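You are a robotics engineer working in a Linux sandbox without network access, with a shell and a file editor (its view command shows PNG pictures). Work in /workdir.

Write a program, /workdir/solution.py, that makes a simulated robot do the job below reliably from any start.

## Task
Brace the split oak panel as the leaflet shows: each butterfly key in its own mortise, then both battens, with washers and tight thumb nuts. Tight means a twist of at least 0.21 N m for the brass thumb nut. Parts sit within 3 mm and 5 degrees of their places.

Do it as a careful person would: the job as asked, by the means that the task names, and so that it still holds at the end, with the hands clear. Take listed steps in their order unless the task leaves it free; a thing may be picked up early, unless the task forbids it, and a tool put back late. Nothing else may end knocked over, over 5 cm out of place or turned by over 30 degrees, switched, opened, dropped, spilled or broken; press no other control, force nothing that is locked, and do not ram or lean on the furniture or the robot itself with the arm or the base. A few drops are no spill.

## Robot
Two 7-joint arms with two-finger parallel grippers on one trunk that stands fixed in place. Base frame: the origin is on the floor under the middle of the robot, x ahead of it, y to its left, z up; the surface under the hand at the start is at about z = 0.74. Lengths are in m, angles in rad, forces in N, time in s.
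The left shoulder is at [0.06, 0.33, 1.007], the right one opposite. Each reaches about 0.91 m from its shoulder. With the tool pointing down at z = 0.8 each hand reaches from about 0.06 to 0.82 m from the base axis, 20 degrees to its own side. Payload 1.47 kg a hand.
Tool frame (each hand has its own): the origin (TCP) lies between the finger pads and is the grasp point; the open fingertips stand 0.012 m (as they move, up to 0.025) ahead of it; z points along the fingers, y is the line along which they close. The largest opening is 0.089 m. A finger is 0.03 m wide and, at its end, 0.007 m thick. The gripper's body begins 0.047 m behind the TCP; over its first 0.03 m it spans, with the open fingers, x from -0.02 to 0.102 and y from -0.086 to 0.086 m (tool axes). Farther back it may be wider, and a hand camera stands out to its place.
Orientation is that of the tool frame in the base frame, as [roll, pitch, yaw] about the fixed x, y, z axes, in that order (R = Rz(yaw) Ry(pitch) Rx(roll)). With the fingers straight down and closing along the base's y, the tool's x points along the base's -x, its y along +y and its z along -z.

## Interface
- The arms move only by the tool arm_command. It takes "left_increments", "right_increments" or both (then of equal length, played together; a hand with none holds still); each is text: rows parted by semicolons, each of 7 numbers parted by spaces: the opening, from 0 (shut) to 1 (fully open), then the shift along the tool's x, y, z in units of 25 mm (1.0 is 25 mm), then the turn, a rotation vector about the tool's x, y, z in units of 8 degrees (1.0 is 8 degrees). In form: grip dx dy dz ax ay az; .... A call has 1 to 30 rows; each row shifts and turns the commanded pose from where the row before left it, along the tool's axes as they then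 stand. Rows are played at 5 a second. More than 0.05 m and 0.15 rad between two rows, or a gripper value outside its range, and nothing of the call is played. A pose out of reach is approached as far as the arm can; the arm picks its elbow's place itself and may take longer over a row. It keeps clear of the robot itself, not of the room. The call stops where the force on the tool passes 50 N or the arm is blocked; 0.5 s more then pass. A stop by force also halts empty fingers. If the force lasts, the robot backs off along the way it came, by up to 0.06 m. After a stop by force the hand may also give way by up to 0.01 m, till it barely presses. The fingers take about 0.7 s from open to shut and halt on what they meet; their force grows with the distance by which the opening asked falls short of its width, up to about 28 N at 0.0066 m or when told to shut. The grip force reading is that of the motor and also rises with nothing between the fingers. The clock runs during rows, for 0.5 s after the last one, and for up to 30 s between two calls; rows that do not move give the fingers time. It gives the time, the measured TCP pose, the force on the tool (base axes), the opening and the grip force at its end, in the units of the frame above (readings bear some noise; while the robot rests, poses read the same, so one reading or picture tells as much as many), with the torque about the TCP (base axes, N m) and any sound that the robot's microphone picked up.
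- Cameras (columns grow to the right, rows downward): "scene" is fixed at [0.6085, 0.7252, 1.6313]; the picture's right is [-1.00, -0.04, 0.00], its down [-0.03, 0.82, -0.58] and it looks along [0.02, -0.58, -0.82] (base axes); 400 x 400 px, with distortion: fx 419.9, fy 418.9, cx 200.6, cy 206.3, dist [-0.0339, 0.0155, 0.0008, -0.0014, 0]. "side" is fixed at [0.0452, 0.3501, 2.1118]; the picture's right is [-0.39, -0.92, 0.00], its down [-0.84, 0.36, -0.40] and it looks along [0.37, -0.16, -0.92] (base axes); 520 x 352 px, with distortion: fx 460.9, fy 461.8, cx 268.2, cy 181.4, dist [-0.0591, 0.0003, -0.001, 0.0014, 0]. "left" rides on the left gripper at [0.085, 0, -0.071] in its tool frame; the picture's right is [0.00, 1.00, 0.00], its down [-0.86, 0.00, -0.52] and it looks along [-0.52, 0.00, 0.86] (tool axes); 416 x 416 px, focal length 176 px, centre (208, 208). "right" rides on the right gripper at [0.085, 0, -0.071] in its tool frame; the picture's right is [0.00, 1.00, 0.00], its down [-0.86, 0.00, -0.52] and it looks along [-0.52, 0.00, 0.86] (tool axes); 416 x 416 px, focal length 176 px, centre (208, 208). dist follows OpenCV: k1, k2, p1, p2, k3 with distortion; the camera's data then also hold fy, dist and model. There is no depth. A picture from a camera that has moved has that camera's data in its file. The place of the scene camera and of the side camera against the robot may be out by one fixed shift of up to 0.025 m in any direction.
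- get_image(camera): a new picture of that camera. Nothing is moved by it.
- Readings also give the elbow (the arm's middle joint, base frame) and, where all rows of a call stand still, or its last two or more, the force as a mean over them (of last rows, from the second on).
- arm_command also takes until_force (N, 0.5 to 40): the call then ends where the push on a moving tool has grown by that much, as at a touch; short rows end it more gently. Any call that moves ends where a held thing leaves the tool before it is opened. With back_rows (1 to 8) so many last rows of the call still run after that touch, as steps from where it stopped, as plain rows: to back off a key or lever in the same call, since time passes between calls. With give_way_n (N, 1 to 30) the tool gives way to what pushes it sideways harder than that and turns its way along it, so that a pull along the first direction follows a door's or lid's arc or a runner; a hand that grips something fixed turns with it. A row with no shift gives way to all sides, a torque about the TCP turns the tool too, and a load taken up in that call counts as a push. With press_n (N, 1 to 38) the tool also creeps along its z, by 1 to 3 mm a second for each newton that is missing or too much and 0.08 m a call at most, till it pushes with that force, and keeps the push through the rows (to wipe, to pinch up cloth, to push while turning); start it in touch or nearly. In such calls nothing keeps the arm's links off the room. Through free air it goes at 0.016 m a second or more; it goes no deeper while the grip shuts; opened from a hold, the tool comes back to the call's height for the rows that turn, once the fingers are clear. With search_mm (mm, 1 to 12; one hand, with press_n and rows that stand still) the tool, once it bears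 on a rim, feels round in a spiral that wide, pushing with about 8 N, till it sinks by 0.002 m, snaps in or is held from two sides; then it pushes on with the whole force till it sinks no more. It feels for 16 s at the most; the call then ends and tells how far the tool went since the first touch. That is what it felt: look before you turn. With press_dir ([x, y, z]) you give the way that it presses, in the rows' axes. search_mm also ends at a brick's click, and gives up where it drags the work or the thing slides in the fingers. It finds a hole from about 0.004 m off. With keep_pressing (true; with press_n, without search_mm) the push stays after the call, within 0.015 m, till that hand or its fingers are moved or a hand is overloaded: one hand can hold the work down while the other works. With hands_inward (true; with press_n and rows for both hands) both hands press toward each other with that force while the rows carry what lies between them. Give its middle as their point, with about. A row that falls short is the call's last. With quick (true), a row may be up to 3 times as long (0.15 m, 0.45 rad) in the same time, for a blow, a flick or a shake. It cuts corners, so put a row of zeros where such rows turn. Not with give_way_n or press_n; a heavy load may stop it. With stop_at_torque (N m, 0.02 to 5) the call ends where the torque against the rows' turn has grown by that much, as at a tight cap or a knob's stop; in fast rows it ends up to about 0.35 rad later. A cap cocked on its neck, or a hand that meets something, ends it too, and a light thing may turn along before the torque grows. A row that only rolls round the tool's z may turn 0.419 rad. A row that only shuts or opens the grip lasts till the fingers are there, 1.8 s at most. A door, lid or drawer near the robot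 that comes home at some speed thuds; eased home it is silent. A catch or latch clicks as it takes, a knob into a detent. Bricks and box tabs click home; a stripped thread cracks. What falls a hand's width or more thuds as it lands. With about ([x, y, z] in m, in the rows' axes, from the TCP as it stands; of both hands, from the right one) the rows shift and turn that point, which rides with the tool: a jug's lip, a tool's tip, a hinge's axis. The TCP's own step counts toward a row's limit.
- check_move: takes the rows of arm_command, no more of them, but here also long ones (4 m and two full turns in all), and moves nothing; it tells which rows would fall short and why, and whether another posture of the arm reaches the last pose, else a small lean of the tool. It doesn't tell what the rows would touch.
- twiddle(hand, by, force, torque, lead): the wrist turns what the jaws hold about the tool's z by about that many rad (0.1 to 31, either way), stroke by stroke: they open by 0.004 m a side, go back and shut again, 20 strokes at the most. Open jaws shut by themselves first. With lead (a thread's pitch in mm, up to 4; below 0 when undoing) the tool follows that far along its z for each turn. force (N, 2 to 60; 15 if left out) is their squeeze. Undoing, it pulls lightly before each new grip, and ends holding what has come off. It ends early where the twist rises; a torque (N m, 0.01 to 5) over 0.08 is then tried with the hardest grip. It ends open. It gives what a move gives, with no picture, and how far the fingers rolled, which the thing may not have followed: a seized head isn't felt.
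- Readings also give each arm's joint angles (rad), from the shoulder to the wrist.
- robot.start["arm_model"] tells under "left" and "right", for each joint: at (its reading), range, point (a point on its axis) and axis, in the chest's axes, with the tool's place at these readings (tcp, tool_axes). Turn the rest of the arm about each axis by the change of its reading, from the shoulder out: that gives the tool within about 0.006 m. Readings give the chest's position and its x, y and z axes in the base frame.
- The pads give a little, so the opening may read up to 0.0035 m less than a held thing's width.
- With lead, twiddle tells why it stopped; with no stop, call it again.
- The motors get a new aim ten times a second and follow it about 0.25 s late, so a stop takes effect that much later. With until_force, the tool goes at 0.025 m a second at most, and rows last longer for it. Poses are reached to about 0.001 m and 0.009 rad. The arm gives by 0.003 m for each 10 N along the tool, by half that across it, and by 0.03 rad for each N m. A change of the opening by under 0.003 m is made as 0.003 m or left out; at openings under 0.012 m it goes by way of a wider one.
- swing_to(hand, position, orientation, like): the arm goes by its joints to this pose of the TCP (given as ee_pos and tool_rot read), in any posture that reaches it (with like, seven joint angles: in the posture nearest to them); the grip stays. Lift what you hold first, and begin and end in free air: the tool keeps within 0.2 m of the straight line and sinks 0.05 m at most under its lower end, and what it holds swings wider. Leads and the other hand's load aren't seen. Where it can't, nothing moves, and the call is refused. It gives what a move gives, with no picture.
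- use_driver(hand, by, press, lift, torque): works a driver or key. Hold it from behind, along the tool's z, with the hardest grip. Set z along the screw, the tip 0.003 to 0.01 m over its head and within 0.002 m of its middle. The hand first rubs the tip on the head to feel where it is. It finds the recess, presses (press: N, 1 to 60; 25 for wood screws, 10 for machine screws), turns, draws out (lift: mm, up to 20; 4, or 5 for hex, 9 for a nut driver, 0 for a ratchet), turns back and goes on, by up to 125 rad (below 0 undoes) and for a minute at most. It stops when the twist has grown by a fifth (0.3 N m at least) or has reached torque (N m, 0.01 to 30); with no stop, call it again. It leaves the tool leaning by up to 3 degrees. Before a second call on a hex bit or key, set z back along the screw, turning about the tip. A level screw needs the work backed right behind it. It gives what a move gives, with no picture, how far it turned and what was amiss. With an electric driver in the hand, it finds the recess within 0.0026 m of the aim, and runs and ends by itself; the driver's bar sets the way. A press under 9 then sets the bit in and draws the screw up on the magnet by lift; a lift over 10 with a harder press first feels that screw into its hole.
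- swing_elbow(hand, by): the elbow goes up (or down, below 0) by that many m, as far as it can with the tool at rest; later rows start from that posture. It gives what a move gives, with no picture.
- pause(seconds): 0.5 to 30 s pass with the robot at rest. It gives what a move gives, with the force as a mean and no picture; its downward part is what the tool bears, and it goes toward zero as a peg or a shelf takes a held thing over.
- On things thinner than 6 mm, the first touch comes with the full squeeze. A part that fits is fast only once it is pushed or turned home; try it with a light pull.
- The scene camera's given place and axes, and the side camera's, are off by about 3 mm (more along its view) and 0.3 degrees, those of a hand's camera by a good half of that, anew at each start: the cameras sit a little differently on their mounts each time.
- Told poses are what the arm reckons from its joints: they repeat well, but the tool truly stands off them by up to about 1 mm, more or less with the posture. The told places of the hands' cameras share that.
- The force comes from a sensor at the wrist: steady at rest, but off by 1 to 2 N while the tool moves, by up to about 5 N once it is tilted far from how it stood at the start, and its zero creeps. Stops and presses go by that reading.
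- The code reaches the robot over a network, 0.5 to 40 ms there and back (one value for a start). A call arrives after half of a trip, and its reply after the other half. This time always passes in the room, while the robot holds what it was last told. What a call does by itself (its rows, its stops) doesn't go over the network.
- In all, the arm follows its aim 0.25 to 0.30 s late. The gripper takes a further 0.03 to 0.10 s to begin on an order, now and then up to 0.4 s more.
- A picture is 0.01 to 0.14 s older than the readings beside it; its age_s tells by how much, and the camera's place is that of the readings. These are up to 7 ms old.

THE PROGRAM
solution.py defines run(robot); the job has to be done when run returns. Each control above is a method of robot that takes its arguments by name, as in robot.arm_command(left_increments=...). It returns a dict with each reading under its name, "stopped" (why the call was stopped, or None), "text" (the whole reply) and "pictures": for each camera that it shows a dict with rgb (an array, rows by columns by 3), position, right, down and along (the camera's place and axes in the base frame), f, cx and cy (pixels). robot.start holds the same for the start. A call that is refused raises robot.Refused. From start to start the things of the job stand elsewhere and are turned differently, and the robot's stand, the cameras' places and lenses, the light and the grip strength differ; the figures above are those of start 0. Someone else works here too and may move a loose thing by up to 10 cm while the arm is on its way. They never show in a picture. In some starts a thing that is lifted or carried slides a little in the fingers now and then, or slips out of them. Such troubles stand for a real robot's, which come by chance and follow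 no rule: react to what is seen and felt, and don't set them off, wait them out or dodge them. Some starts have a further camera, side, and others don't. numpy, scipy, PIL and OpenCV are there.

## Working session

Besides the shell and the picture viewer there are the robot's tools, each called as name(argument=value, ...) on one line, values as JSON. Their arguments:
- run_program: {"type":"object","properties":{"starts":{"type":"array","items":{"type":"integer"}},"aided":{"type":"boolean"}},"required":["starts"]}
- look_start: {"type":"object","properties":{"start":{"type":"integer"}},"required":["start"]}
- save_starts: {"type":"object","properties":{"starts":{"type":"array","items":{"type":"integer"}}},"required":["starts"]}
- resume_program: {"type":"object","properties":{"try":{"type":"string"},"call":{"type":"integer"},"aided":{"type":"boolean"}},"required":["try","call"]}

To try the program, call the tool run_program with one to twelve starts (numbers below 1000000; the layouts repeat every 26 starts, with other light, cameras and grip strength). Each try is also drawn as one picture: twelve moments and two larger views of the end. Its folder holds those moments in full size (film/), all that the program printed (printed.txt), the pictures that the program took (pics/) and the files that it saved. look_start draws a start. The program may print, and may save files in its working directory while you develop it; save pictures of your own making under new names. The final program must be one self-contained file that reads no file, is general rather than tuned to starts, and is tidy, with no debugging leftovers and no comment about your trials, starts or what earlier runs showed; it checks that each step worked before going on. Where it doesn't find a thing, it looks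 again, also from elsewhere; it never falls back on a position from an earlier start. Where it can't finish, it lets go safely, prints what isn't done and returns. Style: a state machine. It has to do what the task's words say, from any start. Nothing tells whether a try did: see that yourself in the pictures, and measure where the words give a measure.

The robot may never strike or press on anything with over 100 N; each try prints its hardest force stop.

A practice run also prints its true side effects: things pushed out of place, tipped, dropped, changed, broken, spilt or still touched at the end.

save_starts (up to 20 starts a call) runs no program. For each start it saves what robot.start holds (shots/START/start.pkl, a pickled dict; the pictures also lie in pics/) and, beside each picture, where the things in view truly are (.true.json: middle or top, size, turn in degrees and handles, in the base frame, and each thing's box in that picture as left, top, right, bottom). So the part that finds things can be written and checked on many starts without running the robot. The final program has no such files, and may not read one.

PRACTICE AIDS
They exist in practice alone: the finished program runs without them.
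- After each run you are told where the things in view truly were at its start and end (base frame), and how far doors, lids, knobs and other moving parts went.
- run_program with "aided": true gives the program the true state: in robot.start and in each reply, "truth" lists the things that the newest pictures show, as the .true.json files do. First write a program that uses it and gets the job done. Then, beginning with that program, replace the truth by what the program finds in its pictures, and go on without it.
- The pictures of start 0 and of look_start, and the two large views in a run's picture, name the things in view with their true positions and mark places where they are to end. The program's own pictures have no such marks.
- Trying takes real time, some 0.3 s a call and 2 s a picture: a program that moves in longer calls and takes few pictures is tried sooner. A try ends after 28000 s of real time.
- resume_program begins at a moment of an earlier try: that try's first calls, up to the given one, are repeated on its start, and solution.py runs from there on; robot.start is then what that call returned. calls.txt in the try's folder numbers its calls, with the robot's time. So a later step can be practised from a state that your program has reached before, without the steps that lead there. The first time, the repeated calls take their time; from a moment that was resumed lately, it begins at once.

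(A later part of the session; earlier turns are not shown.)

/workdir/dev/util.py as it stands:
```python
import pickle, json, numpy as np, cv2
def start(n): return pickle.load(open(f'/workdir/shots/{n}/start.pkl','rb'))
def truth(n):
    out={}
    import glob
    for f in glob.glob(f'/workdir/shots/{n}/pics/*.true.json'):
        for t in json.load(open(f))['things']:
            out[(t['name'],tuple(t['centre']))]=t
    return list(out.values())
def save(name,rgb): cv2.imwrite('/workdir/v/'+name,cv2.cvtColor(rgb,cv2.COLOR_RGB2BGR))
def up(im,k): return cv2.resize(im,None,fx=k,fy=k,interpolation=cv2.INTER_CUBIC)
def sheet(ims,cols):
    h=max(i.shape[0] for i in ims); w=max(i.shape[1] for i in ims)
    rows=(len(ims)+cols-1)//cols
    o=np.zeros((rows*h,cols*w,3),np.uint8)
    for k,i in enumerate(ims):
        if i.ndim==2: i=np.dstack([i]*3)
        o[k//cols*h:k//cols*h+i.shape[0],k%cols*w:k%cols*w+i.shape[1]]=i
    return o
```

View /workdir/v/a.png

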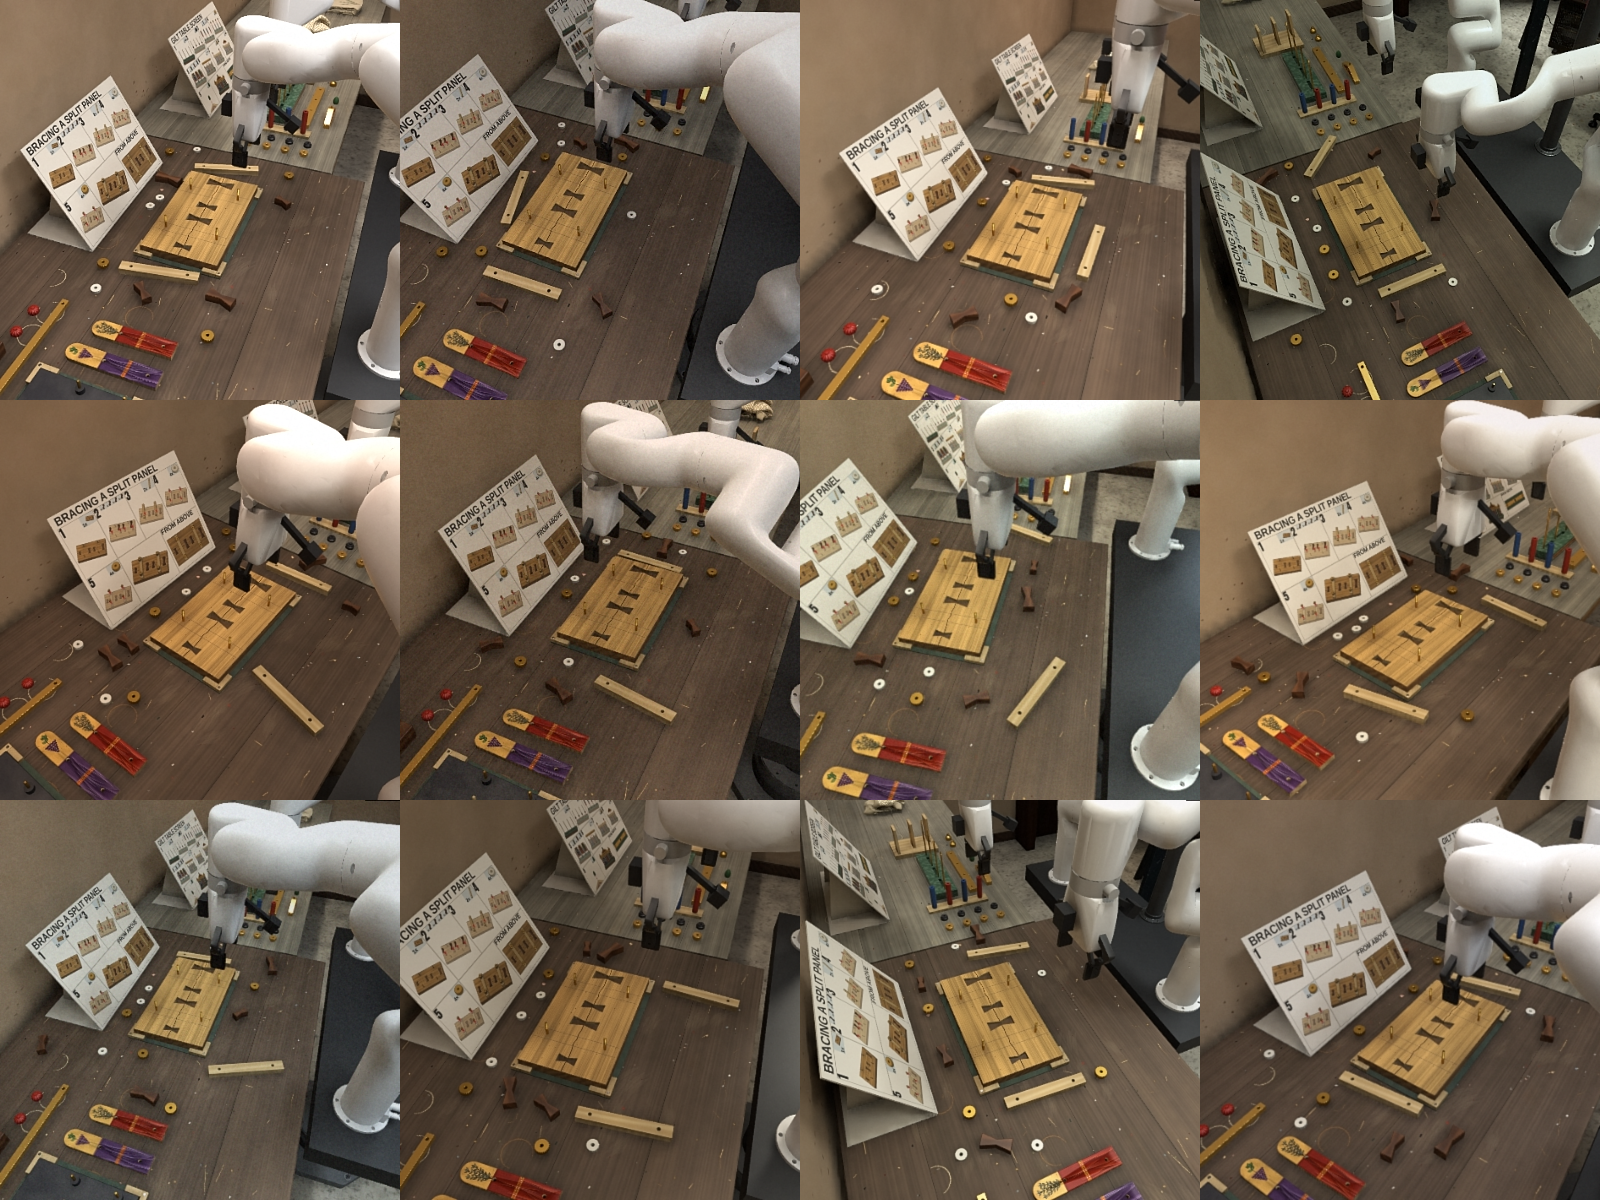

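View /workdir/v/b.png

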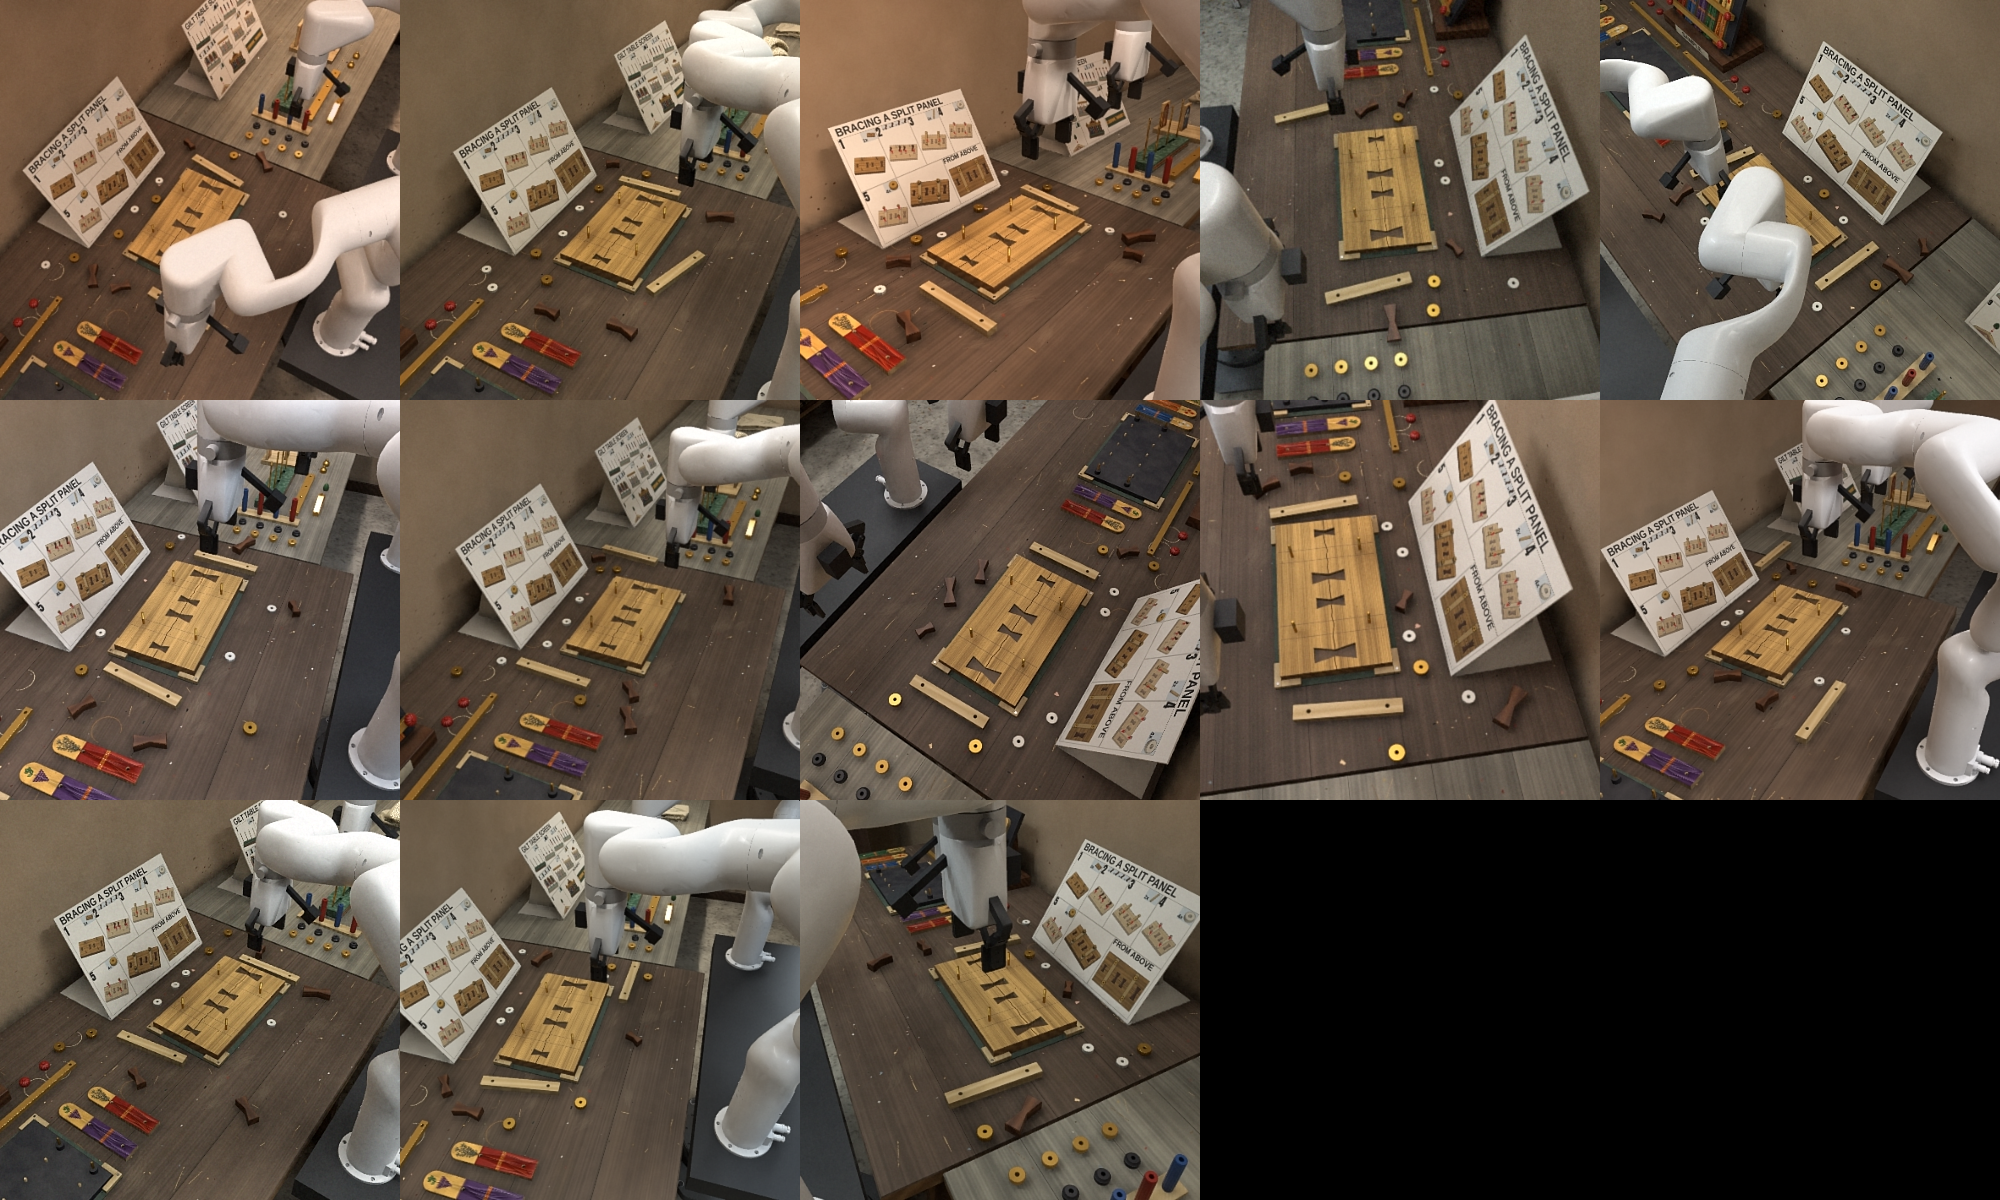

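```bash
cd /workdir/dev; python3 -c "
from util import *
for n in range(26):
    T=truth(n); d=start(n)
    s=''
    for t in sorted(T,key=lambda t:t['name']):
        s+=' %s(%.2f,%.2f%s)'%(''.join(w[0] for w in t['name'].split()),t['centre'][0],t['centre'][1],'' if abs(t['foot_top_z'][0]-.74)<.0015 and t['tilt']==0 else ',z%.3f t%d'%(t['foot_top_z'][0],t['tilt']))
    print(n,s)
    print('    L',np.round(d['left_ee_pos'],2),d['left_tool_rot'],'R',np.round(d['right_ee_pos'],2),d['right_tool_rot'],d['pictures']['left']['f'],d['pictures']['right']['f'],d['chest position'])
print(sorted(set((t['name'],tuple(t['size'])) for n in range(26) for t in truth(n))))
save('a.png',sheet([up(start(n)['pictures'][c]['rgb'],2) for n in (0,4) for c in ('left','right')],2))
"
```

```text
0  btn(0.66,0.47) btn(0.63,0.41) btn(0.55,-0.09) btn(0.75,-0.20) elbk(0.37,-0.07) gc(0.43,-0.29) lbk(0.59,0.47) mbk(0.72,0.44) pb(0.45,0.37) pb(0.44,0.12) sbk(0.68,-0.12) sop(0.61,0.12,z0.744 t0) tww(0.81,0.46) tww(0.76,0.17) tww(0.61,-0.17) tww(0.45,-0.09)
    L [0.42 0.2  1.07] [3.141, 0.0, -3.14] R [ 0.37 -0.12  1.07] [-3.142, 0.0, 3.141] 175.5 175.5 [-0.0, 0.0002, 1.0072]
1  btn(0.42,0.43) btn(0.73,0.32) btn(0.78,-0.19) btn(0.40,-0.20) elbk(0.72,-0.05) gc(0.44,-0.34) gc(0.50,-0.34) lbk(0.43,0.32) mbk(0.60,0.37) pb(0.59,0.30) pb(0.58,-0.17) sbk(0.38,-0.07) tww(0.72,0.07) tww(0.70,0.39) tww(0.71,0.03) tww(0.70,-0.24)
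    L [0.44 0.14 1.03] [3.141, 0.0, -3.141] R [ 0.47 -0.23  1.  ] [3.141, 0.0, 3.141] 175.5 175.5 [-0.0001, -0.0001, 1.0071]
2  btn(0.70,0.33) btn(0.79,0.37) btn(0.72,-0.02) btn(0.50,-0.11) elbk(0.51,-0.17) gc(0.38,-0.29) lbk(0.60,0.44) mbk(0.38,0.35) pb(0.57,0.37) pb(0.71,0.15) sbk(0.64,-0.12) sop(0.56,0.12,z0.744 t0) tww(0.40,0.08) tww(0.42,0.46) tww(0.74,-0.18) tww(0.70,-0.10)
    L [0.45 0.12 1.02] [-3.14, -0.005, -3.134] R [ 0.4  -0.24  1.1 ] [3.141, 0.004, 3.14] 175.5 175.5 [0.0, -0.0002, 1.007]
3  btn(0.53,0.42) btn(0.73,0.32) btn(0.72,0.12) btn(0.81,-0.11) elbk(0.50,-0.15) gc(0.44,-0.24) gc(0.38,-0.24) lbk(0.41,0.37) mbk(0.60,0.49) pb(0.40,0.21) pb(0.54,-0.07) sbk(0.69,-0.07) tww(0.81,0.49) tww(0.47,0.44) tww(0.60,-0.14) tww(0.70,-0.01)
    L [0.38 0.26 1.1 ] [3.142, 0.0, -3.142] R [ 0.43 -0.16  1.03] [3.14, 0.0, -3.14] 175.5 175.5 [0.0001, -0.0, 1.0071]
4  btn(0.87,0.28) btn(0.72,0.15) btn(0.71,0.07) btn(0.71,-0.28) elbk(0.79,-0.27) gc(0.38,-0.39) lbk(0.37,0.08) mbk(0.61,0.32) pb(0.54,0.26) pb(0.60,-0.28) sbk(0.44,-0.22) sop(0.56,0.03,z0.744 t0) tww(0.44,0.31) tww(0.72,0.24) tww(0.71,-0.02) tww(0.73,-0.15)
    L [0.44 0.16 1.02] [-3.142, 0.0, -3.142] R [ 0.4  -0.23  1.09] [3.138, 0.0, -3.14] 175.5 175.5 [0.0, 0.0001, 1.007]
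5  btn(0.72,0.12) btn(0.59,0.33) btn(0.78,-0.27) btn(0.71,-0.22) elbk(0.50,-0.31) gc(0.38,-0.39) lbk(0.70,0.29) mbk(0.70,0.23) pb(0.33,0.14) pb(0.50,-0.22) sbk(0.33,-0.20) sop(0.56,0.03,z0.744 t0) tww(0.80,0.31) tww(0.63,0.37) tww(0.71,0.01) tww(0.72,-0.10)
    L [0.45 0.11 1.03] [-3.14, 0.0, -3.14] R [ 0.41 -0.21  1.06] [3.141, 0.0, -3.14] 175.5 175.5 [-0.0001, 0.0, 1.0071]
6  btn(0.72,0.24) btn(0.70,0.50) btn(0.40,-0.01) btn(0.63,-0.10) elbk(0.56,-0.07) gc(0.44,-0.19) gc(0.50,-0.19) lbk(0.58,0.54) mbk(0.79,0.48) pb(0.42,0.49) pb(0.57,0.02) sbk(0.38,0.23) tww(0.73,0.17) tww(0.60,0.45) tww(0.51,-0.08) tww(0.73,-0.03)
    L [0.57 0.35 1.03] [-3.14, 0.001, -3.142] R [ 0.45 -0.1   1.  ] [3.141, 0.0, -3.142] 175.5 175.5 [0.0001, -0.0003, 1.007]
7  btn(0.57,0.33) btn(0.73,0.07) btn(0.72,-0.03) btn(0.72,-0.19) elbk(0.39,-0.01) gc(0.56,-0.39) gc(0.50,-0.39) lbk(0.71,0.26) mbk(0.44,0.30) pb(0.32,0.25) pb(0.45,-0.30) sbk(0.39,-0.14) tww(0.57,0.26) tww(0.66,0.31) tww(0.71,0.03) tww(0.58,-0.23)
    L [0.44 0.15 1.02] [3.142, 0.0, -3.141] R [ 0.58 -0.32  1.  ] [3.141, 0.002, 3.14] 175.5 175.5 [0.0, 0.0001, 1.0072]
8  btn(0.33,0.27) btn(0.75,0.46) btn(0.62,-0.12) btn(0.71,-0.06) elbk(0.66,-0.21) gc(0.44,-0.29) gc(0.38,-0.29) lbk(0.66,0.42) mbk(0.82,0.46) pb(0.48,0.35) pb(0.43,-0.13) sbk(0.83,-0.17) tww(0.71,0.18) tww(0.46,0.45) tww(0.73,0.14) tww(0.73,0.24)
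    L [0.41 0.22 1.07] [-3.141, 0.0, -3.14] R [ 0.42 -0.19  1.08] [3.14, 0.0, 3.141] 175.5 175.5 [-0.0002, -0.0, 1.007]
9  btn(0.61,0.35) btn(0.48,0.48) btn(0.72,0.23) btn(0.39,-0.00) elbk(0.36,-0.12) gc(0.38,-0.29) lbk(0.55,0.47) mbk(0.88,0.41) pb(0.34,0.31) pb(0.59,-0.09) sbk(0.40,0.13) sop(0.56,0.12,z0.744 t0) tww(0.70,0.17) tww(0.72,0.38) tww(0.58,-0.16) tww(0.71,0.11)
    L [0.43 0.24 1.04] [3.141, 0.0, -3.142] R [ 0.38 -0.08  1.06] [-3.141, 0.0, 3.142] 175.5 175.5 [0.0, -0.0001, 1.0069]
10  btn(0.54,0.50) btn(0.74,0.44) btn(0.78,-0.12) btn(0.72,0.06) elbk(0.60,-0.08) gc(0.38,-0.24) lbk(0.65,0.42) mbk(0.56,0.42) pb(0.41,0.41) pb(0.33,0.00) sbk(0.66,-0.07) sop(0.56,0.17,z0.744 t0) tww(0.72,0.36) tww(0.45,0.47) tww(0.72,0.21) tww(0.71,0.13)
    L [0.42 0.18 1.06] [3.14, 0.0, -3.141] R [ 0.38 -0.1   1.08] [3.142, 0.0, -3.14] 175.5 175.5 [-0.0001, 0.0, 1.0071]
11  btn(0.71,0.44) btn(0.40,0.46) btn(0.72,0.12) btn(0.72,-0.06) elbk(0.49,-0.12) gc(0.50,-0.19) gc(0.44,-0.19) lbk(0.68,0.52) mbk(0.72,0.28) pb(0.54,0.46) pb(0.46,-0.02) sbk(0.71,0.03) tww(0.76,0.52) tww(0.61,0.56) tww(0.38,0.11) tww(0.57,-0.09)
    L [0.45 0.35 1.04] [3.141, 0.0, 3.142] R [ 0.49 -0.1   1.01] [-3.142, 0.0, 3.142] 175.5 175.5 [-0.0, -0.0, 1.0071]
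12  btn(0.66,0.47) btn(0.72,0.27) btn(0.71,0.05) btn(0.72,-0.10) elbk(0.35,0.00) gc(0.38,-0.24) lbk(0.39,0.41) mbk(0.47,0.48) pb(0.57,0.39) pb(0.56,-0.07) sbk(0.84,-0.08) sop(0.56,0.17,z0.744 t0) tww(0.85,0.44) tww(0.66,0.54) tww(0.65,-0.13) tww(0.41,-0.04)
    L [0.47 0.25 0.99] [-3.142, 0.002, -3.142] R [ 0.38 -0.11  1.09] [-3.142, 0.0, 3.142] 175.5 175.5 [0.0001, -0.0001, 1.0069]
13  btn(0.72,0.36) btn(0.79,0.48) btn(0.69,0.20) btn(0.57,-0.08) elbk(0.47,-0.10) gc(0.38,-0.19) gc(0.44,-0.19) lbk(0.71,0.51) mbk(0.62,0.50) pb(0.45,0.47) pb(0.58,0.01) sbk(0.72,-0.05) tww(0.73,0.13) tww(0.85,0.54) tww(0.73,0.26) tww(0.33,0.06)
    L [0.32 0.64 1.1 ] [-3.14, 0.0, 3.141] R [ 0.38 -0.08  1.07] [3.142, 0.0, 3.142] 175.5 175.5 [0.0001, -0.0001, 1.0069]
14  btn(0.65,0.28) btn(0.73,0.21) btn(0.73,-0.12) btn(0.64,-0.26) elbk(0.37,-0.16) gc(0.50,-0.39) gc(0.44,-0.39) lbk(0.43,0.32) mbk(0.59,0.36) pb(0.39,0.10) pb(0.60,-0.20) sbk(0.76,-0.26) tww(0.80,0.31) tww(0.75,0.35) tww(0.73,-0.01) tww(0.71,0.10)
    L [0.36 0.14 1.09] [3.142, 0.0, 3.142] R [ 0.48 -0.24  0.99] [-3.141, 0.0, -3.14] 175.5 175.5 [0.0, 0.0001, 1.007]
15  btn(0.73,0.27) btn(0.83,0.41) btn(0.73,0.06) btn(0.66,-0.15) elbk(0.34,-0.09) gc(0.44,-0.29) lbk(0.53,0.47) mbk(0.70,0.35) pb(0.50,0.37) pb(0.61,-0.10) sbk(0.32,-0.01) sop(0.56,0.12,z0.744 t0) tww(0.71,0.21) tww(0.66,0.43) tww(0.41,-0.08) tww(0.82,-0.16)
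    L [0.41 0.21 1.07] [3.142, 0.0, 3.141] R [ 0.44 -0.13  1.06] [-3.14, 0.0, -3.141] 175.5 175.5 [0.0002, -0.0001, 1.0073]
16  btn(0.63,0.35) btn(0.81,0.41) btn(0.66,-0.13) btn(0.65,-0.20) elbk(0.55,-0.21) gc(0.38,-0.29) lbk(0.55,0.39) mbk(0.66,0.41) pb(0.39,0.39) pb(0.51,-0.13) sbk(0.72,-0.06) sop(0.56,0.12,z0.744 t0) tww(0.72,0.18) tww(0.75,0.44) tww(0.73,0.13) tww(0.83,-0.16)
    L [0.49 0.21 1.  ] [3.137, 0.002, -3.14] R [ 0.4  -0.23  1.07] [3.141, 0.002, 3.142] 175.5 175.5 [-0.0001, -0.0, 1.007]
17  btn(0.81,0.40) btn(0.66,0.47) btn(0.72,0.09) btn(0.64,-0.20) elbk(0.71,-0.21) gc(0.38,-0.29) lbk(0.42,0.33) mbk(0.33,0.32) pb(0.57,0.35) pb(0.62,-0.12) sbk(0.81,-0.20) sop(0.56,0.12,z0.744 t0) tww(0.72,0.15) tww(0.42,0.23) tww(0.49,-0.15) tww(0.71,-0.01)
    L [0.44 0.15 0.99] [3.141, 0.0, -3.14] R [ 0.36 -0.15  1.09] [-3.142, 0.0, -3.141] 175.5 175.5 [-0.0, 0.0001, 1.007]
18  btn(0.31,0.37) btn(0.70,0.38) btn(0.60,-0.17) btn(0.72,-0.13) elbk(0.52,-0.21) gc(0.38,-0.29) lbk(0.48,0.47) mbk(0.65,0.46) pb(0.56,0.36) pb(0.54,-0.11) sbk(0.31,0.00) sop(0.56,0.12,z0.744 t0) tww(0.73,0.26) tww(0.41,0.21) tww(0.36,0.02) tww(0.71,-0.19)
    L [0.45 0.21 1.08] [3.142, 0.0, -3.14] R [ 0.37 -0.14  1.08] [-3.142, 0.0, 3.142] 175.5 175.5 [0.0, -0.0, 1.007]
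19  btn(0.87,0.47) btn(0.56,0.44) btn(0.69,-0.11) btn(0.73,-0.09) elbk(0.34,-0.10) gc(0.44,-0.29) lbk(0.44,0.46) mbk(0.46,0.37) pb(0.66,0.39) pb(0.68,-0.21) sbk(0.77,-0.15) sop(0.56,0.12,z0.744 t0) tww(0.73,0.08) tww(0.80,0.39) tww(0.72,0.29) tww(0.72,0.19)
    L [0.43 0.16 1.01] [-3.141, 0.0, -3.14] R [ 0.43 -0.17  1.06] [-3.141, 0.002, -3.142] 175.5 175.5 [0.0001, 0.0, 1.0072]
20  btn(0.64,0.44) btn(0.77,0.47) btn(0.64,-0.15) btn(0.44,-0.17) elbk(0.38,0.12) gc(0.38,-0.29) gc(0.44,-0.29) lbk(0.41,0.21) mbk(0.70,0.47) pb(0.57,0.35) pb(0.54,-0.11) sbk(0.39,0.00) tww(0.72,0.28) tww(0.72,0.34) tww(0.71,-0.10) tww(0.74,-0.02)
    L [0.38 0.26 1.09] [-3.142, 0.0, -3.14] R [ 0.37 -0.12  1.08] [-3.141, 0.0, -3.14] 175.5 175.5 [-0.0, 0.0001, 1.0071]
21  btn(0.62,0.43) btn(0.74,0.39) btn(0.71,-0.06) btn(0.65,-0.20) elbk(0.86,-0.15) gc(0.44,-0.29) lbk(0.44,0.42) mbk(0.52,0.47) pb(0.55,0.35) pb(0.58,-0.12) sbk(0.70,0.09) sop(0.56,0.12,z0.744 t0) tww(0.72,0.21) tww(0.70,0.28) tww(0.70,0.01) tww(0.79,-0.12)
    L [0.47 0.24 0.99] [3.141, 0.0, -3.141] R [ 0.44 -0.14  1.05] [3.141, 0.0, -3.141] 175.5 175.5 [0.0001, -0.0001, 1.0072]
22  btn(0.70,0.44) btn(0.67,0.36) btn(0.71,-0.10) btn(0.60,-0.12) elbk(0.49,-0.14) gc(0.44,-0.29) gc(0.38,-0.29) lbk(0.58,0.34) mbk(0.46,0.37) pb(0.34,0.33) pb(0.79,-0.22) sbk(0.70,-0.17) tww(0.39,0.25) tww(0.71,0.16) tww(0.41,0.04) tww(0.71,0.10)
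    L [0.41 0.21 1.09] [3.142, -0.002, 3.141] R [ 0.44 -0.15  1.05] [-3.138, 0.003, -3.141] 175.5 175.5 [-0.0002, -0.0001, 1.0069]
23  btn(0.78,0.41) btn(0.81,0.49) btn(0.73,-0.17) btn(0.73,-0.06) elbk(0.38,-0.07) gc(0.38,-0.29) lbk(0.33,0.38) mbk(0.59,0.45) pb(0.62,0.35) pb(0.54,-0.09) sbk(0.60,-0.14) sop(0.56,0.12,z0.744 t0) tww(0.73,0.06) tww(0.72,0.12) tww(0.42,0.10) tww(0.72,0.21)
    L [0.43 0.18 1.08] [-3.14, 0.0, -3.14] R [ 0.41 -0.21  1.09] [3.141, 0.0, 3.141] 175.5 175.5 [0.0001, 0.0, 1.007]
24  btn(0.43,0.36) btn(0.56,0.46) btn(0.36,-0.13) btn(0.48,-0.15) elbk(0.72,-0.14) gc(0.44,-0.29) gc(0.38,-0.29) lbk(0.67,0.45) mbk(0.75,0.41) pb(0.58,0.35) pb(0.41,-0.10) sbk(0.35,0.14) tww(0.72,0.17) tww(0.72,0.12) tww(0.80,-0.16) tww(0.49,-0.10)
    L [0.41 0.21 1.06] [-3.141, 0.0, -3.142] R [ 0.42 -0.2   1.04] [3.14, 0.002, 3.14] 175.5 175.5 [0.0001, 0.0, 1.0069]
25  btn(0.66,0.37) btn(0.72,0.16) btn(0.75,-0.27) btn(0.37,-0.29) elbk(0.45,-0.29) gc(0.38,-0.39) lbk(0.35,0.30) mbk(0.48,0.32) pb(0.64,0.25) pb(0.43,-0.21) sbk(0.72,-0.03) sop(0.56,0.03,z0.744 t0) tww(0.73,0.09) tww(0.81,0.32) tww(0.65,-0.20) tww(0.69,-0.27)
    L [0.5  0.09 0.99] [3.141, 0.002, 3.142] R [ 0.41 -0.22  1.07] [3.141, 0.0, -3.142] 175.5 175.5 [0.0, 0.0, 1.0069]
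[('brass thumb nut', (0.028, 0.028, 0.016)), ('extra large butterfly key', (0.03, 0.075, 0.022)), ('gilt capital', (0.027, 0.027, 0.016)), ('large butterfly key', (0.027, 0.064, 0.022)), ('medium butterfly key', (0.024, 0.053, 0.022)), ('pale batten', (0.026, 0.19, 0.018)), ('small butterfly key', (0.021, 0.042, 0.022)), ('split oak panel', (0.34, 0.2, 0.064)), ('thick white washer', (0.024, 0.024, 0.008))]
```

View /workdir/v/a.png

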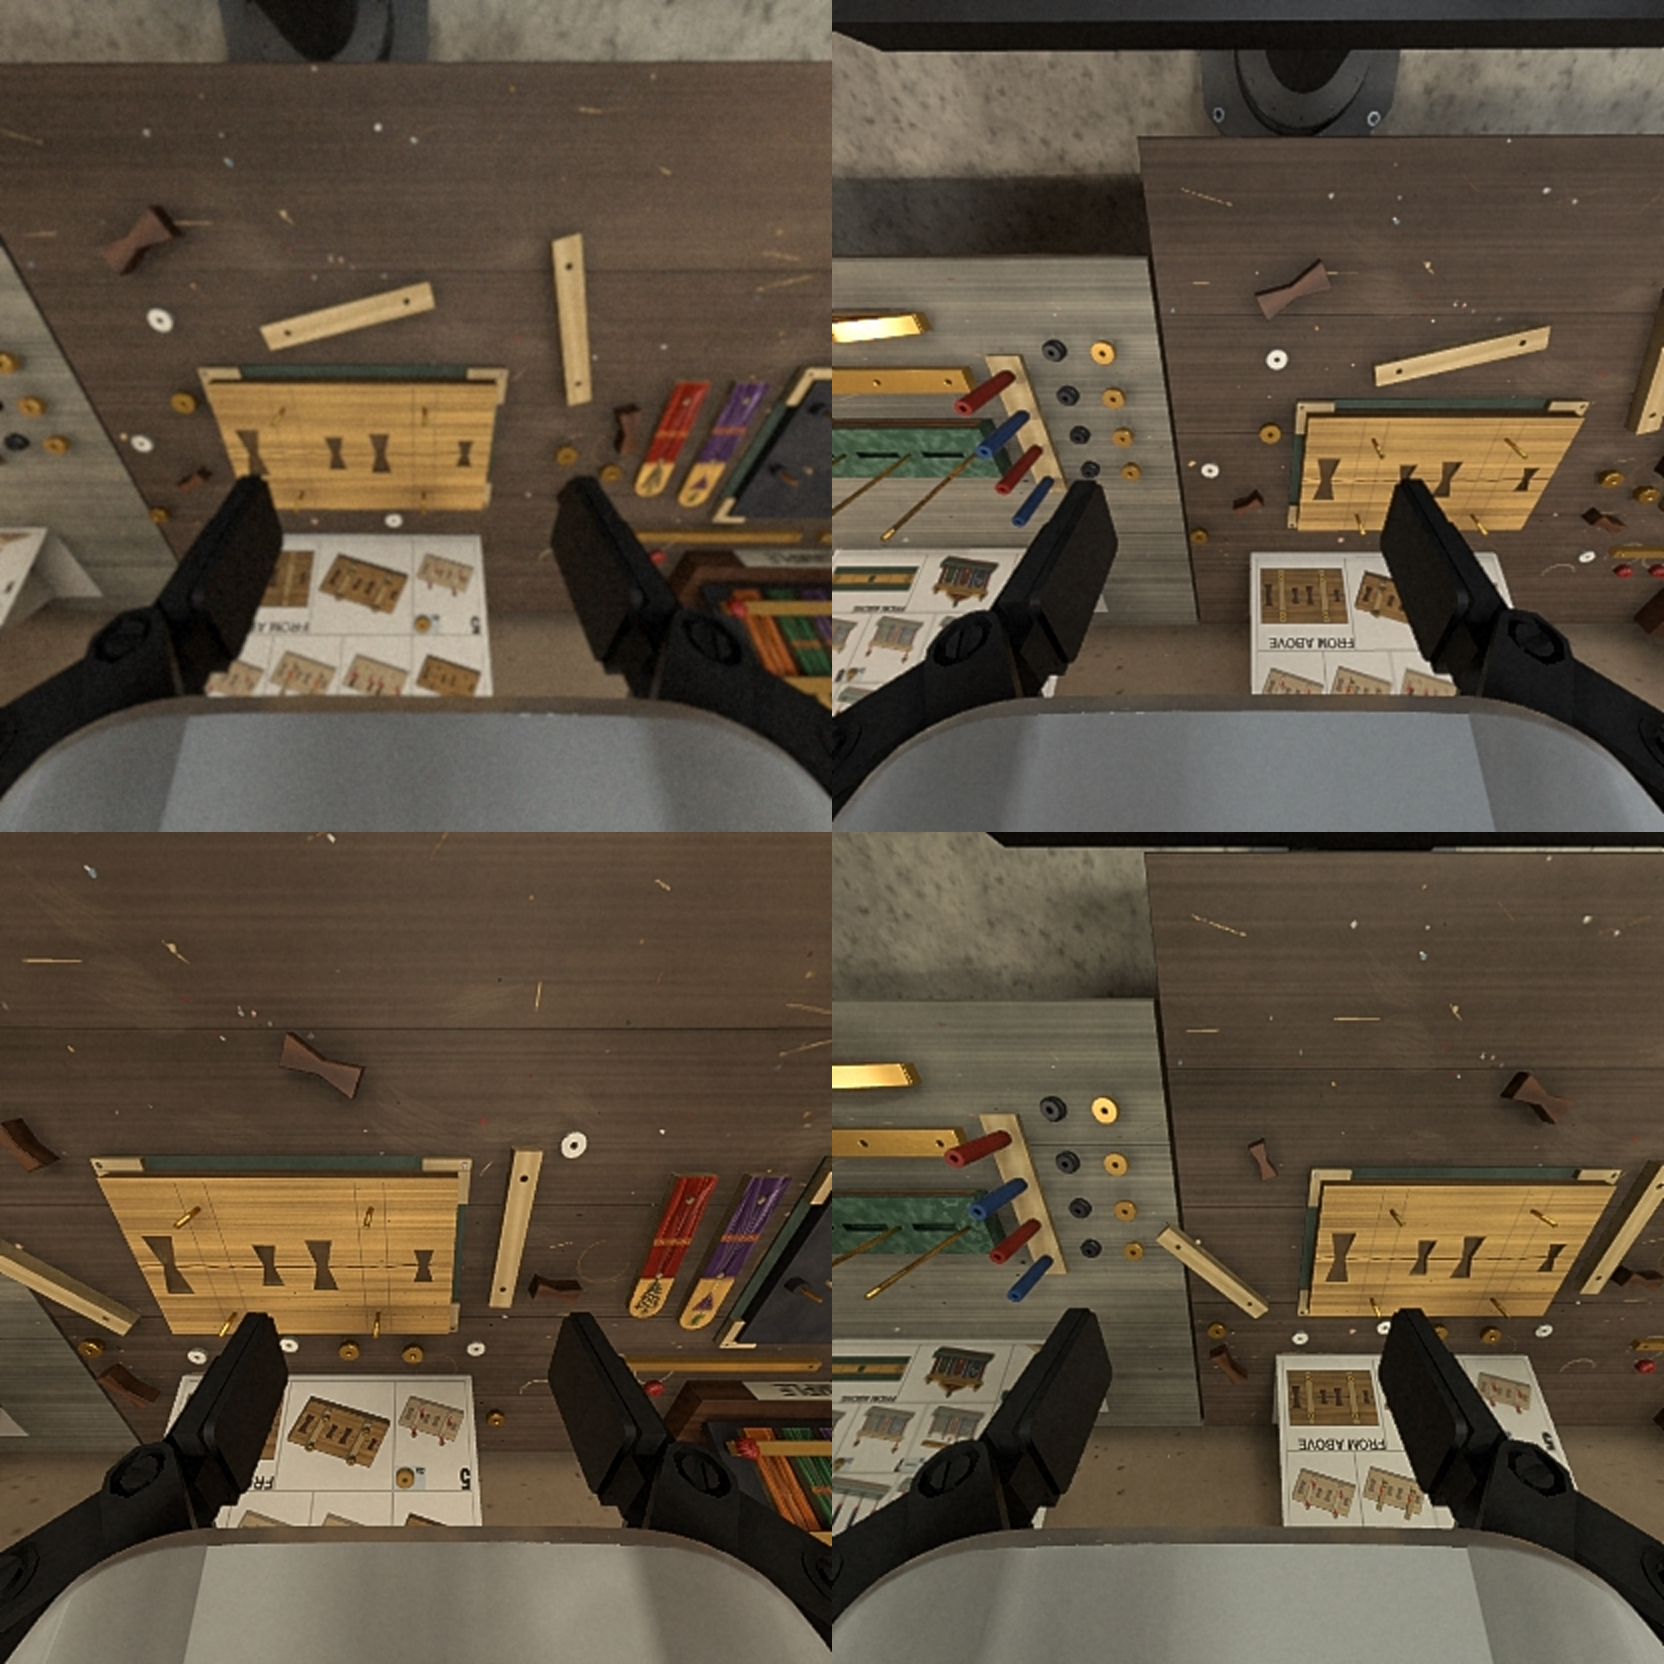

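```bash
cd /workdir; cat > dev/base.py <<'E'
import math, time, pickle
import numpy as np, cv2
from scipy.spatial.transform import Rotation as Rot

def rpy(v): return Rot.from_euler('xyz', v).as_matrix()
def down(yaw, pitch=0.0):
    """fingers down; yaw 0: tool x along base -x. pitch>0 leans the fingers forward"""
    R0 = np.diag([-1., 1., -1.])
    return Rot.from_euler('z', yaw).as_matrix() @ Rot.from_euler('y', -pitch).as_matrix() @ R0

class Bot:
    def __init__(s, robot):
        s.r = robot; s.last = robot.start; s.grip = {'left': 1.0, 'right': 1.0}; s.n = 0
    def pose(s, h):
        return np.array(s.last[h + '_ee_pos']), rpy(s.last[h + '_tool_rot'])
    def rows(s, h, p1, R1, g, step=0.03, turn=0.12):
        p0, R0 = s.pose(h)
        if R1 is None: R1 = R0
        rv = Rot.from_matrix(R0.T @ R1).as_rotvec()
        n = max(1, int(math.ceil(max(np.linalg.norm(p1 - p0) / step, np.linalg.norm(rv) / turn))))
        out = []; R = R0
        for i in range(n):
            d = R.T @ (p1 - p0) / n
            out.append([g, *(d / 0.025), *(rv / n / math.radians(8))])
            R = R @ Rot.from_rotvec(rv / n).as_matrix()
        return out
    def send(s, h, rows, **kw):
        txt = ';'.join(' '.join('%.5f' % v for v in r) for r in rows)
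        s.last = s.r.arm_command(**{h + '_increments': txt}, **kw)
        s.grip[h] = rows[-1][0]
        return s.last
    def move(s, h, p, R=None, g=None, step=0.03, **kw):
        g = s.grip[h] if g is None else g
        rows = s.rows(h, np.array(p, float), R, g, step)
        for i in range(0, len(rows), 30):
            s.send(h, rows[i:i + 30], **kw)
            if s.last['stopped']: break
        q, Q = s.pose(h)
        print('move', h, np.round(p, 4), '->', q, 'rot err', None if R is None else np.round(Rot.from_matrix(Q @ R.T).as_rotvec(), 4), 'F', s.last[h + '_ft_force'], 'w', s.last[h + '_grip_width'], 'stop', s.last['stopped'], 't', s.last['t'])
        return s.last
    def setgrip(s, h, g):
        s.send(h, [[g, 0, 0, 0, 0, 0, 0]])
        print('grip', h, g, s.last[h + '_grip_width'], s.last[h + '_finger_force'])
    def pic(s, cam, tag=''):
        r = s.r.get_image(camera=cam)
        p = r['pictures'][cam]
        d = dict(p); d['reply'] = {k: v for k, v in r.items() if k != 'pictures'}; d['last'] = {k: v for k, v in s.last.items() if k != 'pictures'}
        pickle.dump(d, open('pic_%03d_%s_%s.pkl' % (s.n, cam, tag), 'wb')); s.n += 1
        return p
E
cat > dev/e1.py <<'E'
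def run(robot):
    b = Bot(robot)
    t=time.time()
    r = b.move('left', [0.55, 0.125, 1.0], down(0))
    print(r['text']); print(list(r), list(r['pictures']), time.time()-t)
    r = robot.get_image(camera='left'); print(r['text']); print(list(r))
    b.move('left', [0.72, 0.125, 0.97], down(0, 0.5)); b.pic('left','leaf')
    b.move('left', [0.76, 0.20, 0.95], down(0, 0.5)); b.pic('left','leaf')
    b.move('left', [0.76, 0.05, 0.95], down(0, 0.5)); b.pic('left','leaf')
    b.move('left', [0.614, 0.125, 0.92], down(0)); b.pic('left','panel')
    b.move('left', [0.65, 0.125, 0.85], down(0)); b.pic('left','panel')
    b.move('left', [0.65, 0.22, 0.83], down(0)); b.pic('left','panel')
    b.move('left', [0.65, 0.02, 0.83], down(0)); b.pic('left','panel')
    b.move('left', [0.58, 0.02, 0.83], down(0)); b.pic('left','panel')
    b.move('left', [0.58, 0.22, 0.83], down(0)); b.pic('left','panel')
    b.setgrip('left', 0.0); b.pic('left','shut')
    b.move('left', [0.55, 0.125, 0.80], down(0))
    r=b.move('left', [0.55, 0.125, 0.76], down(0), until_force=3, step=0.003); print(r['text'])
    b.move('left', [0.55, 0.125, 0.85], down(0))
    b.move('left', [0.40, 0.27, 0.85], down(0))
    b.move('left', [0.40, 0.27, 0.78], down(0))
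    r=b.move('left', [0.40, 0.27, 0.74], down(0), until_force=3, step=0.003); print(r['text'])
    b.move('left', [0.40, 0.27, 0.80], down(0))
    for g in (0.1,0.2,0.3,0.4,0.5,0.7,1.0):
        b.setgrip('left', g)
        b.move('left', [0.40, 0.27, 0.775], down(0))
        r=b.move('left', [0.40, 0.27, 0.74], down(0), until_force=3, step=0.003)
        b.move('left', [0.40, 0.27, 0.79], down(0))
    b.move('left', [0.40, 0.27, 0.85], down(0))
    b.move('left', [0.66, 0.44, 0.80], down(0)); b.pic('left','parts')
    b.move('left', [0.70, 0.44, 0.80], down(0)); b.pic('left','parts')
    b.move('left', [0.70, 0.44, 0.95], down(0))
E
cat dev/base.py dev/e1.py > solution.py
```

```text
(no output)
```

run_program(starts=[0], aided=true)

```text
start 0: the program ran to its end; ended at 64 s after 63 calls; force stops 0; side effects: none; picture: runs/003_start0/film.png
truly, at the start (base frame, m): small butterfly key middle [0.676, -0.12, 0.751], turned 33.0 degrees; large butterfly key middle [0.588, 0.475, 0.751], turned 107.0 degrees; medium butterfly key middle [0.717, 0.44, 0.751], turned -26.0 degrees; extra large butterfly key middle [0.366, -0.072, 0.751], turned -153.0 degrees; pale batten middle [0.453, 0.373, 0.749], turned 107.0 degrees; pale batten middle [0.439, 0.124, 0.749], turned -165.0 degrees; thick white washer middle [0.809, 0.463, 0.744], turned -173.0 degrees; thick white washer middle [0.764, 0.165, 0.744], turned -23.0 degrees; thick white washer middle [0.615, -0.175, 0.744], turned 152.0 degrees; thick white washer middle [0.446, -0.086, 0.744], turned -118.0 degrees; brass thumb nut middle [0.661, 0.475, 0.748], turned -14.0 degrees; brass thumb nut middle [0.63, 0.406, 0.748], turned -35.0 degrees; brass thumb nut middle [0.548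, -0.091, 0.748], turned -169.0 degrees; brass thumb nut middle [0.748, -0.2, 0.748], turned -20.0 degrees; gilt capital middle [0.434, -0.288, 0.748], turned -90.0 degrees; split oak panel middle [0.614, 0.125, 0.776], turned -90.0 degrees
truly, at the end (base frame, m): small butterfly key middle [0.676, -0.12, 0.751], turned 33.0 degrees; large butterfly key middle [0.588, 0.475, 0.751], turned 107.0 degrees; medium butterfly key middle [0.717, 0.44, 0.751], turned -26.0 degrees; extra large butterfly key middle [0.366, -0.072, 0.751], turned -153.0 degrees; pale batten middle [0.453, 0.373, 0.749], turned 107.0 degrees; pale batten middle [0.44, 0.124, 0.749], turned -166.0 degrees; thick white washer middle [0.809, 0.463, 0.744], turned -173.0 degrees; thick white washer middle [0.764, 0.165, 0.744], turned -23.0 degrees; thick white washer middle [0.615, -0.175, 0.744], turned 152.0 degrees; thick white washer middle [0.446, -0.086, 0.744], turned -118.0 degrees; brass thumb nut middle [0.661, 0.475, 0.748], turned -14.0 degrees; brass thumb nut middle [0.63, 0.406, 0.748], turned -35.0 degrees; brass thumb nut middle [0.548, -0.091, 0.748], turned -169.0 degrees; brass thumb nut middle [0.748, -0.2, 0.748], turned -20.0 degrees; small red slat middle [0.612, 0.538, 0.746], turned -88.0 degrees; red rosette middle [0.85, 0.548, 0.748], turned 90.0 degrees
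ch as was asked; the commanded pose now lies on the row's line, as far along as the tool got t 42.9
move left [0.4  0.27 0.79] -> [0.3998 0.2709 0.7898] rot err [ 0.0016 -0.001   0.0006] F [0.3, -0.5, 0.5] w 0.0357 stop None t 43.6
grip left 0.5 0.0448 0.1
move left [0.4   0.27  0.775] -> [0.4001 0.2694 0.7749] rot err [ 0.0016 -0.001   0.0006] F [0.4, -0.2, 0.2] w 0.0448 stop None t 45.3
move left [0.4  0.27 0.74] -> [0.4002 0.2697 0.7637] rot err [-0.0006 -0.001   0.0006] F [-0.1, 0.0, 0.3] w 0.0448 stop stopped in row 6 (left hand): the force on the tool changed by as much as was asked; the commanded pose now lies on the row's line, as far along as the tool got t 47.0
move left [0.4  0.27 0.79] -> [0.4002 0.2706 0.7902] rot err [-0.0006 -0.      0.0016] F [0.1, -0.3, 1.0] w 0.0448 stop None t 47.8
grip left 0.7 0.0626 0.0
move left [0.4   0.27  0.775] -> [0.4004 0.2694 0.7744] rot err [-0.0004  0.003   0.0016] F [0.3, 0.0, 0.1] w 0.0626 stop None t 49.5
move left [0.4  0.27 0.74] -> [0.4    0.2696 0.7604] rot err [-0.0004  0.003   0.0016] F [0.2, -0.2, 0.6] w 0.0626 stop stopped in row 7 (left hand): the force on the tool changed by as much as was asked; the commanded pose now lies on the row's line, as far along as the tool got t 51.3
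move left [0.4  0.27 0.79] -> [0.4007 0.2706 0.7903] rot err [-0.0006  0.     -0.0006] F [0.6, -0.2, 0.5] w 0.0626 stop None t 52.1
grip left 1.0 0.0889 0.0
move left [0.4   0.27  0.775] -> [0.4001 0.2702 0.7751] rot err [-0.0006  0.     -0.0006] F [0.0, 0.5, 0.5] w 0.0889 stop None t 53.8
move left [0.4  0.27 0.74] -> [0.4001 0.2698 0.7618] rot err [-0.0016  0.     -0.0006] F [-0.5, -0.2, 0.9] w 0.0889 stop stopped in row 7 (left hand): the force on the tool changed by as much as was asked; the commanded pose now lies on the row's line, as far along as the tool got t 55.6
move left [0.4  0.27 0.79] -> [0.3993 0.2705 0.7896] rot err [-0.0006 -0.002  -0.0006] F [0.1, -0.3, -0.1] w 0.0889 stop None t 56.3
move left [0.4  0.27 0.85] -> [0.4004 0.2692 0.8504] rot err [-0.0006 -0.002  -0.0006] F [0.2, -0.7, 0.5] w 0.0889 stop None t 57.6
move left [0.66 0.44 0.8 ] -> [0.6611 0.4392 0.7991] rot err [ 0.0036  0.007  -0.0016] F [0.1, -0.4, 0.2] w 0.0889 stop None t 62.0
move left [0.7  0.44 0.8 ] -> [0.6994 0.4402 0.8008] rot err [-0.0006 -0.004  -0.0016] F [0.0, 0.1, 0.3] w 0.0889 stop None t 62.9
move left [0.7  0.44 0.95] -> [0.7    0.4401 0.9498] rot err [-0.0016  0.     -0.0016] F [-0.2, -0.4, 0.4] w 0.0889 stop None t 64.5
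```

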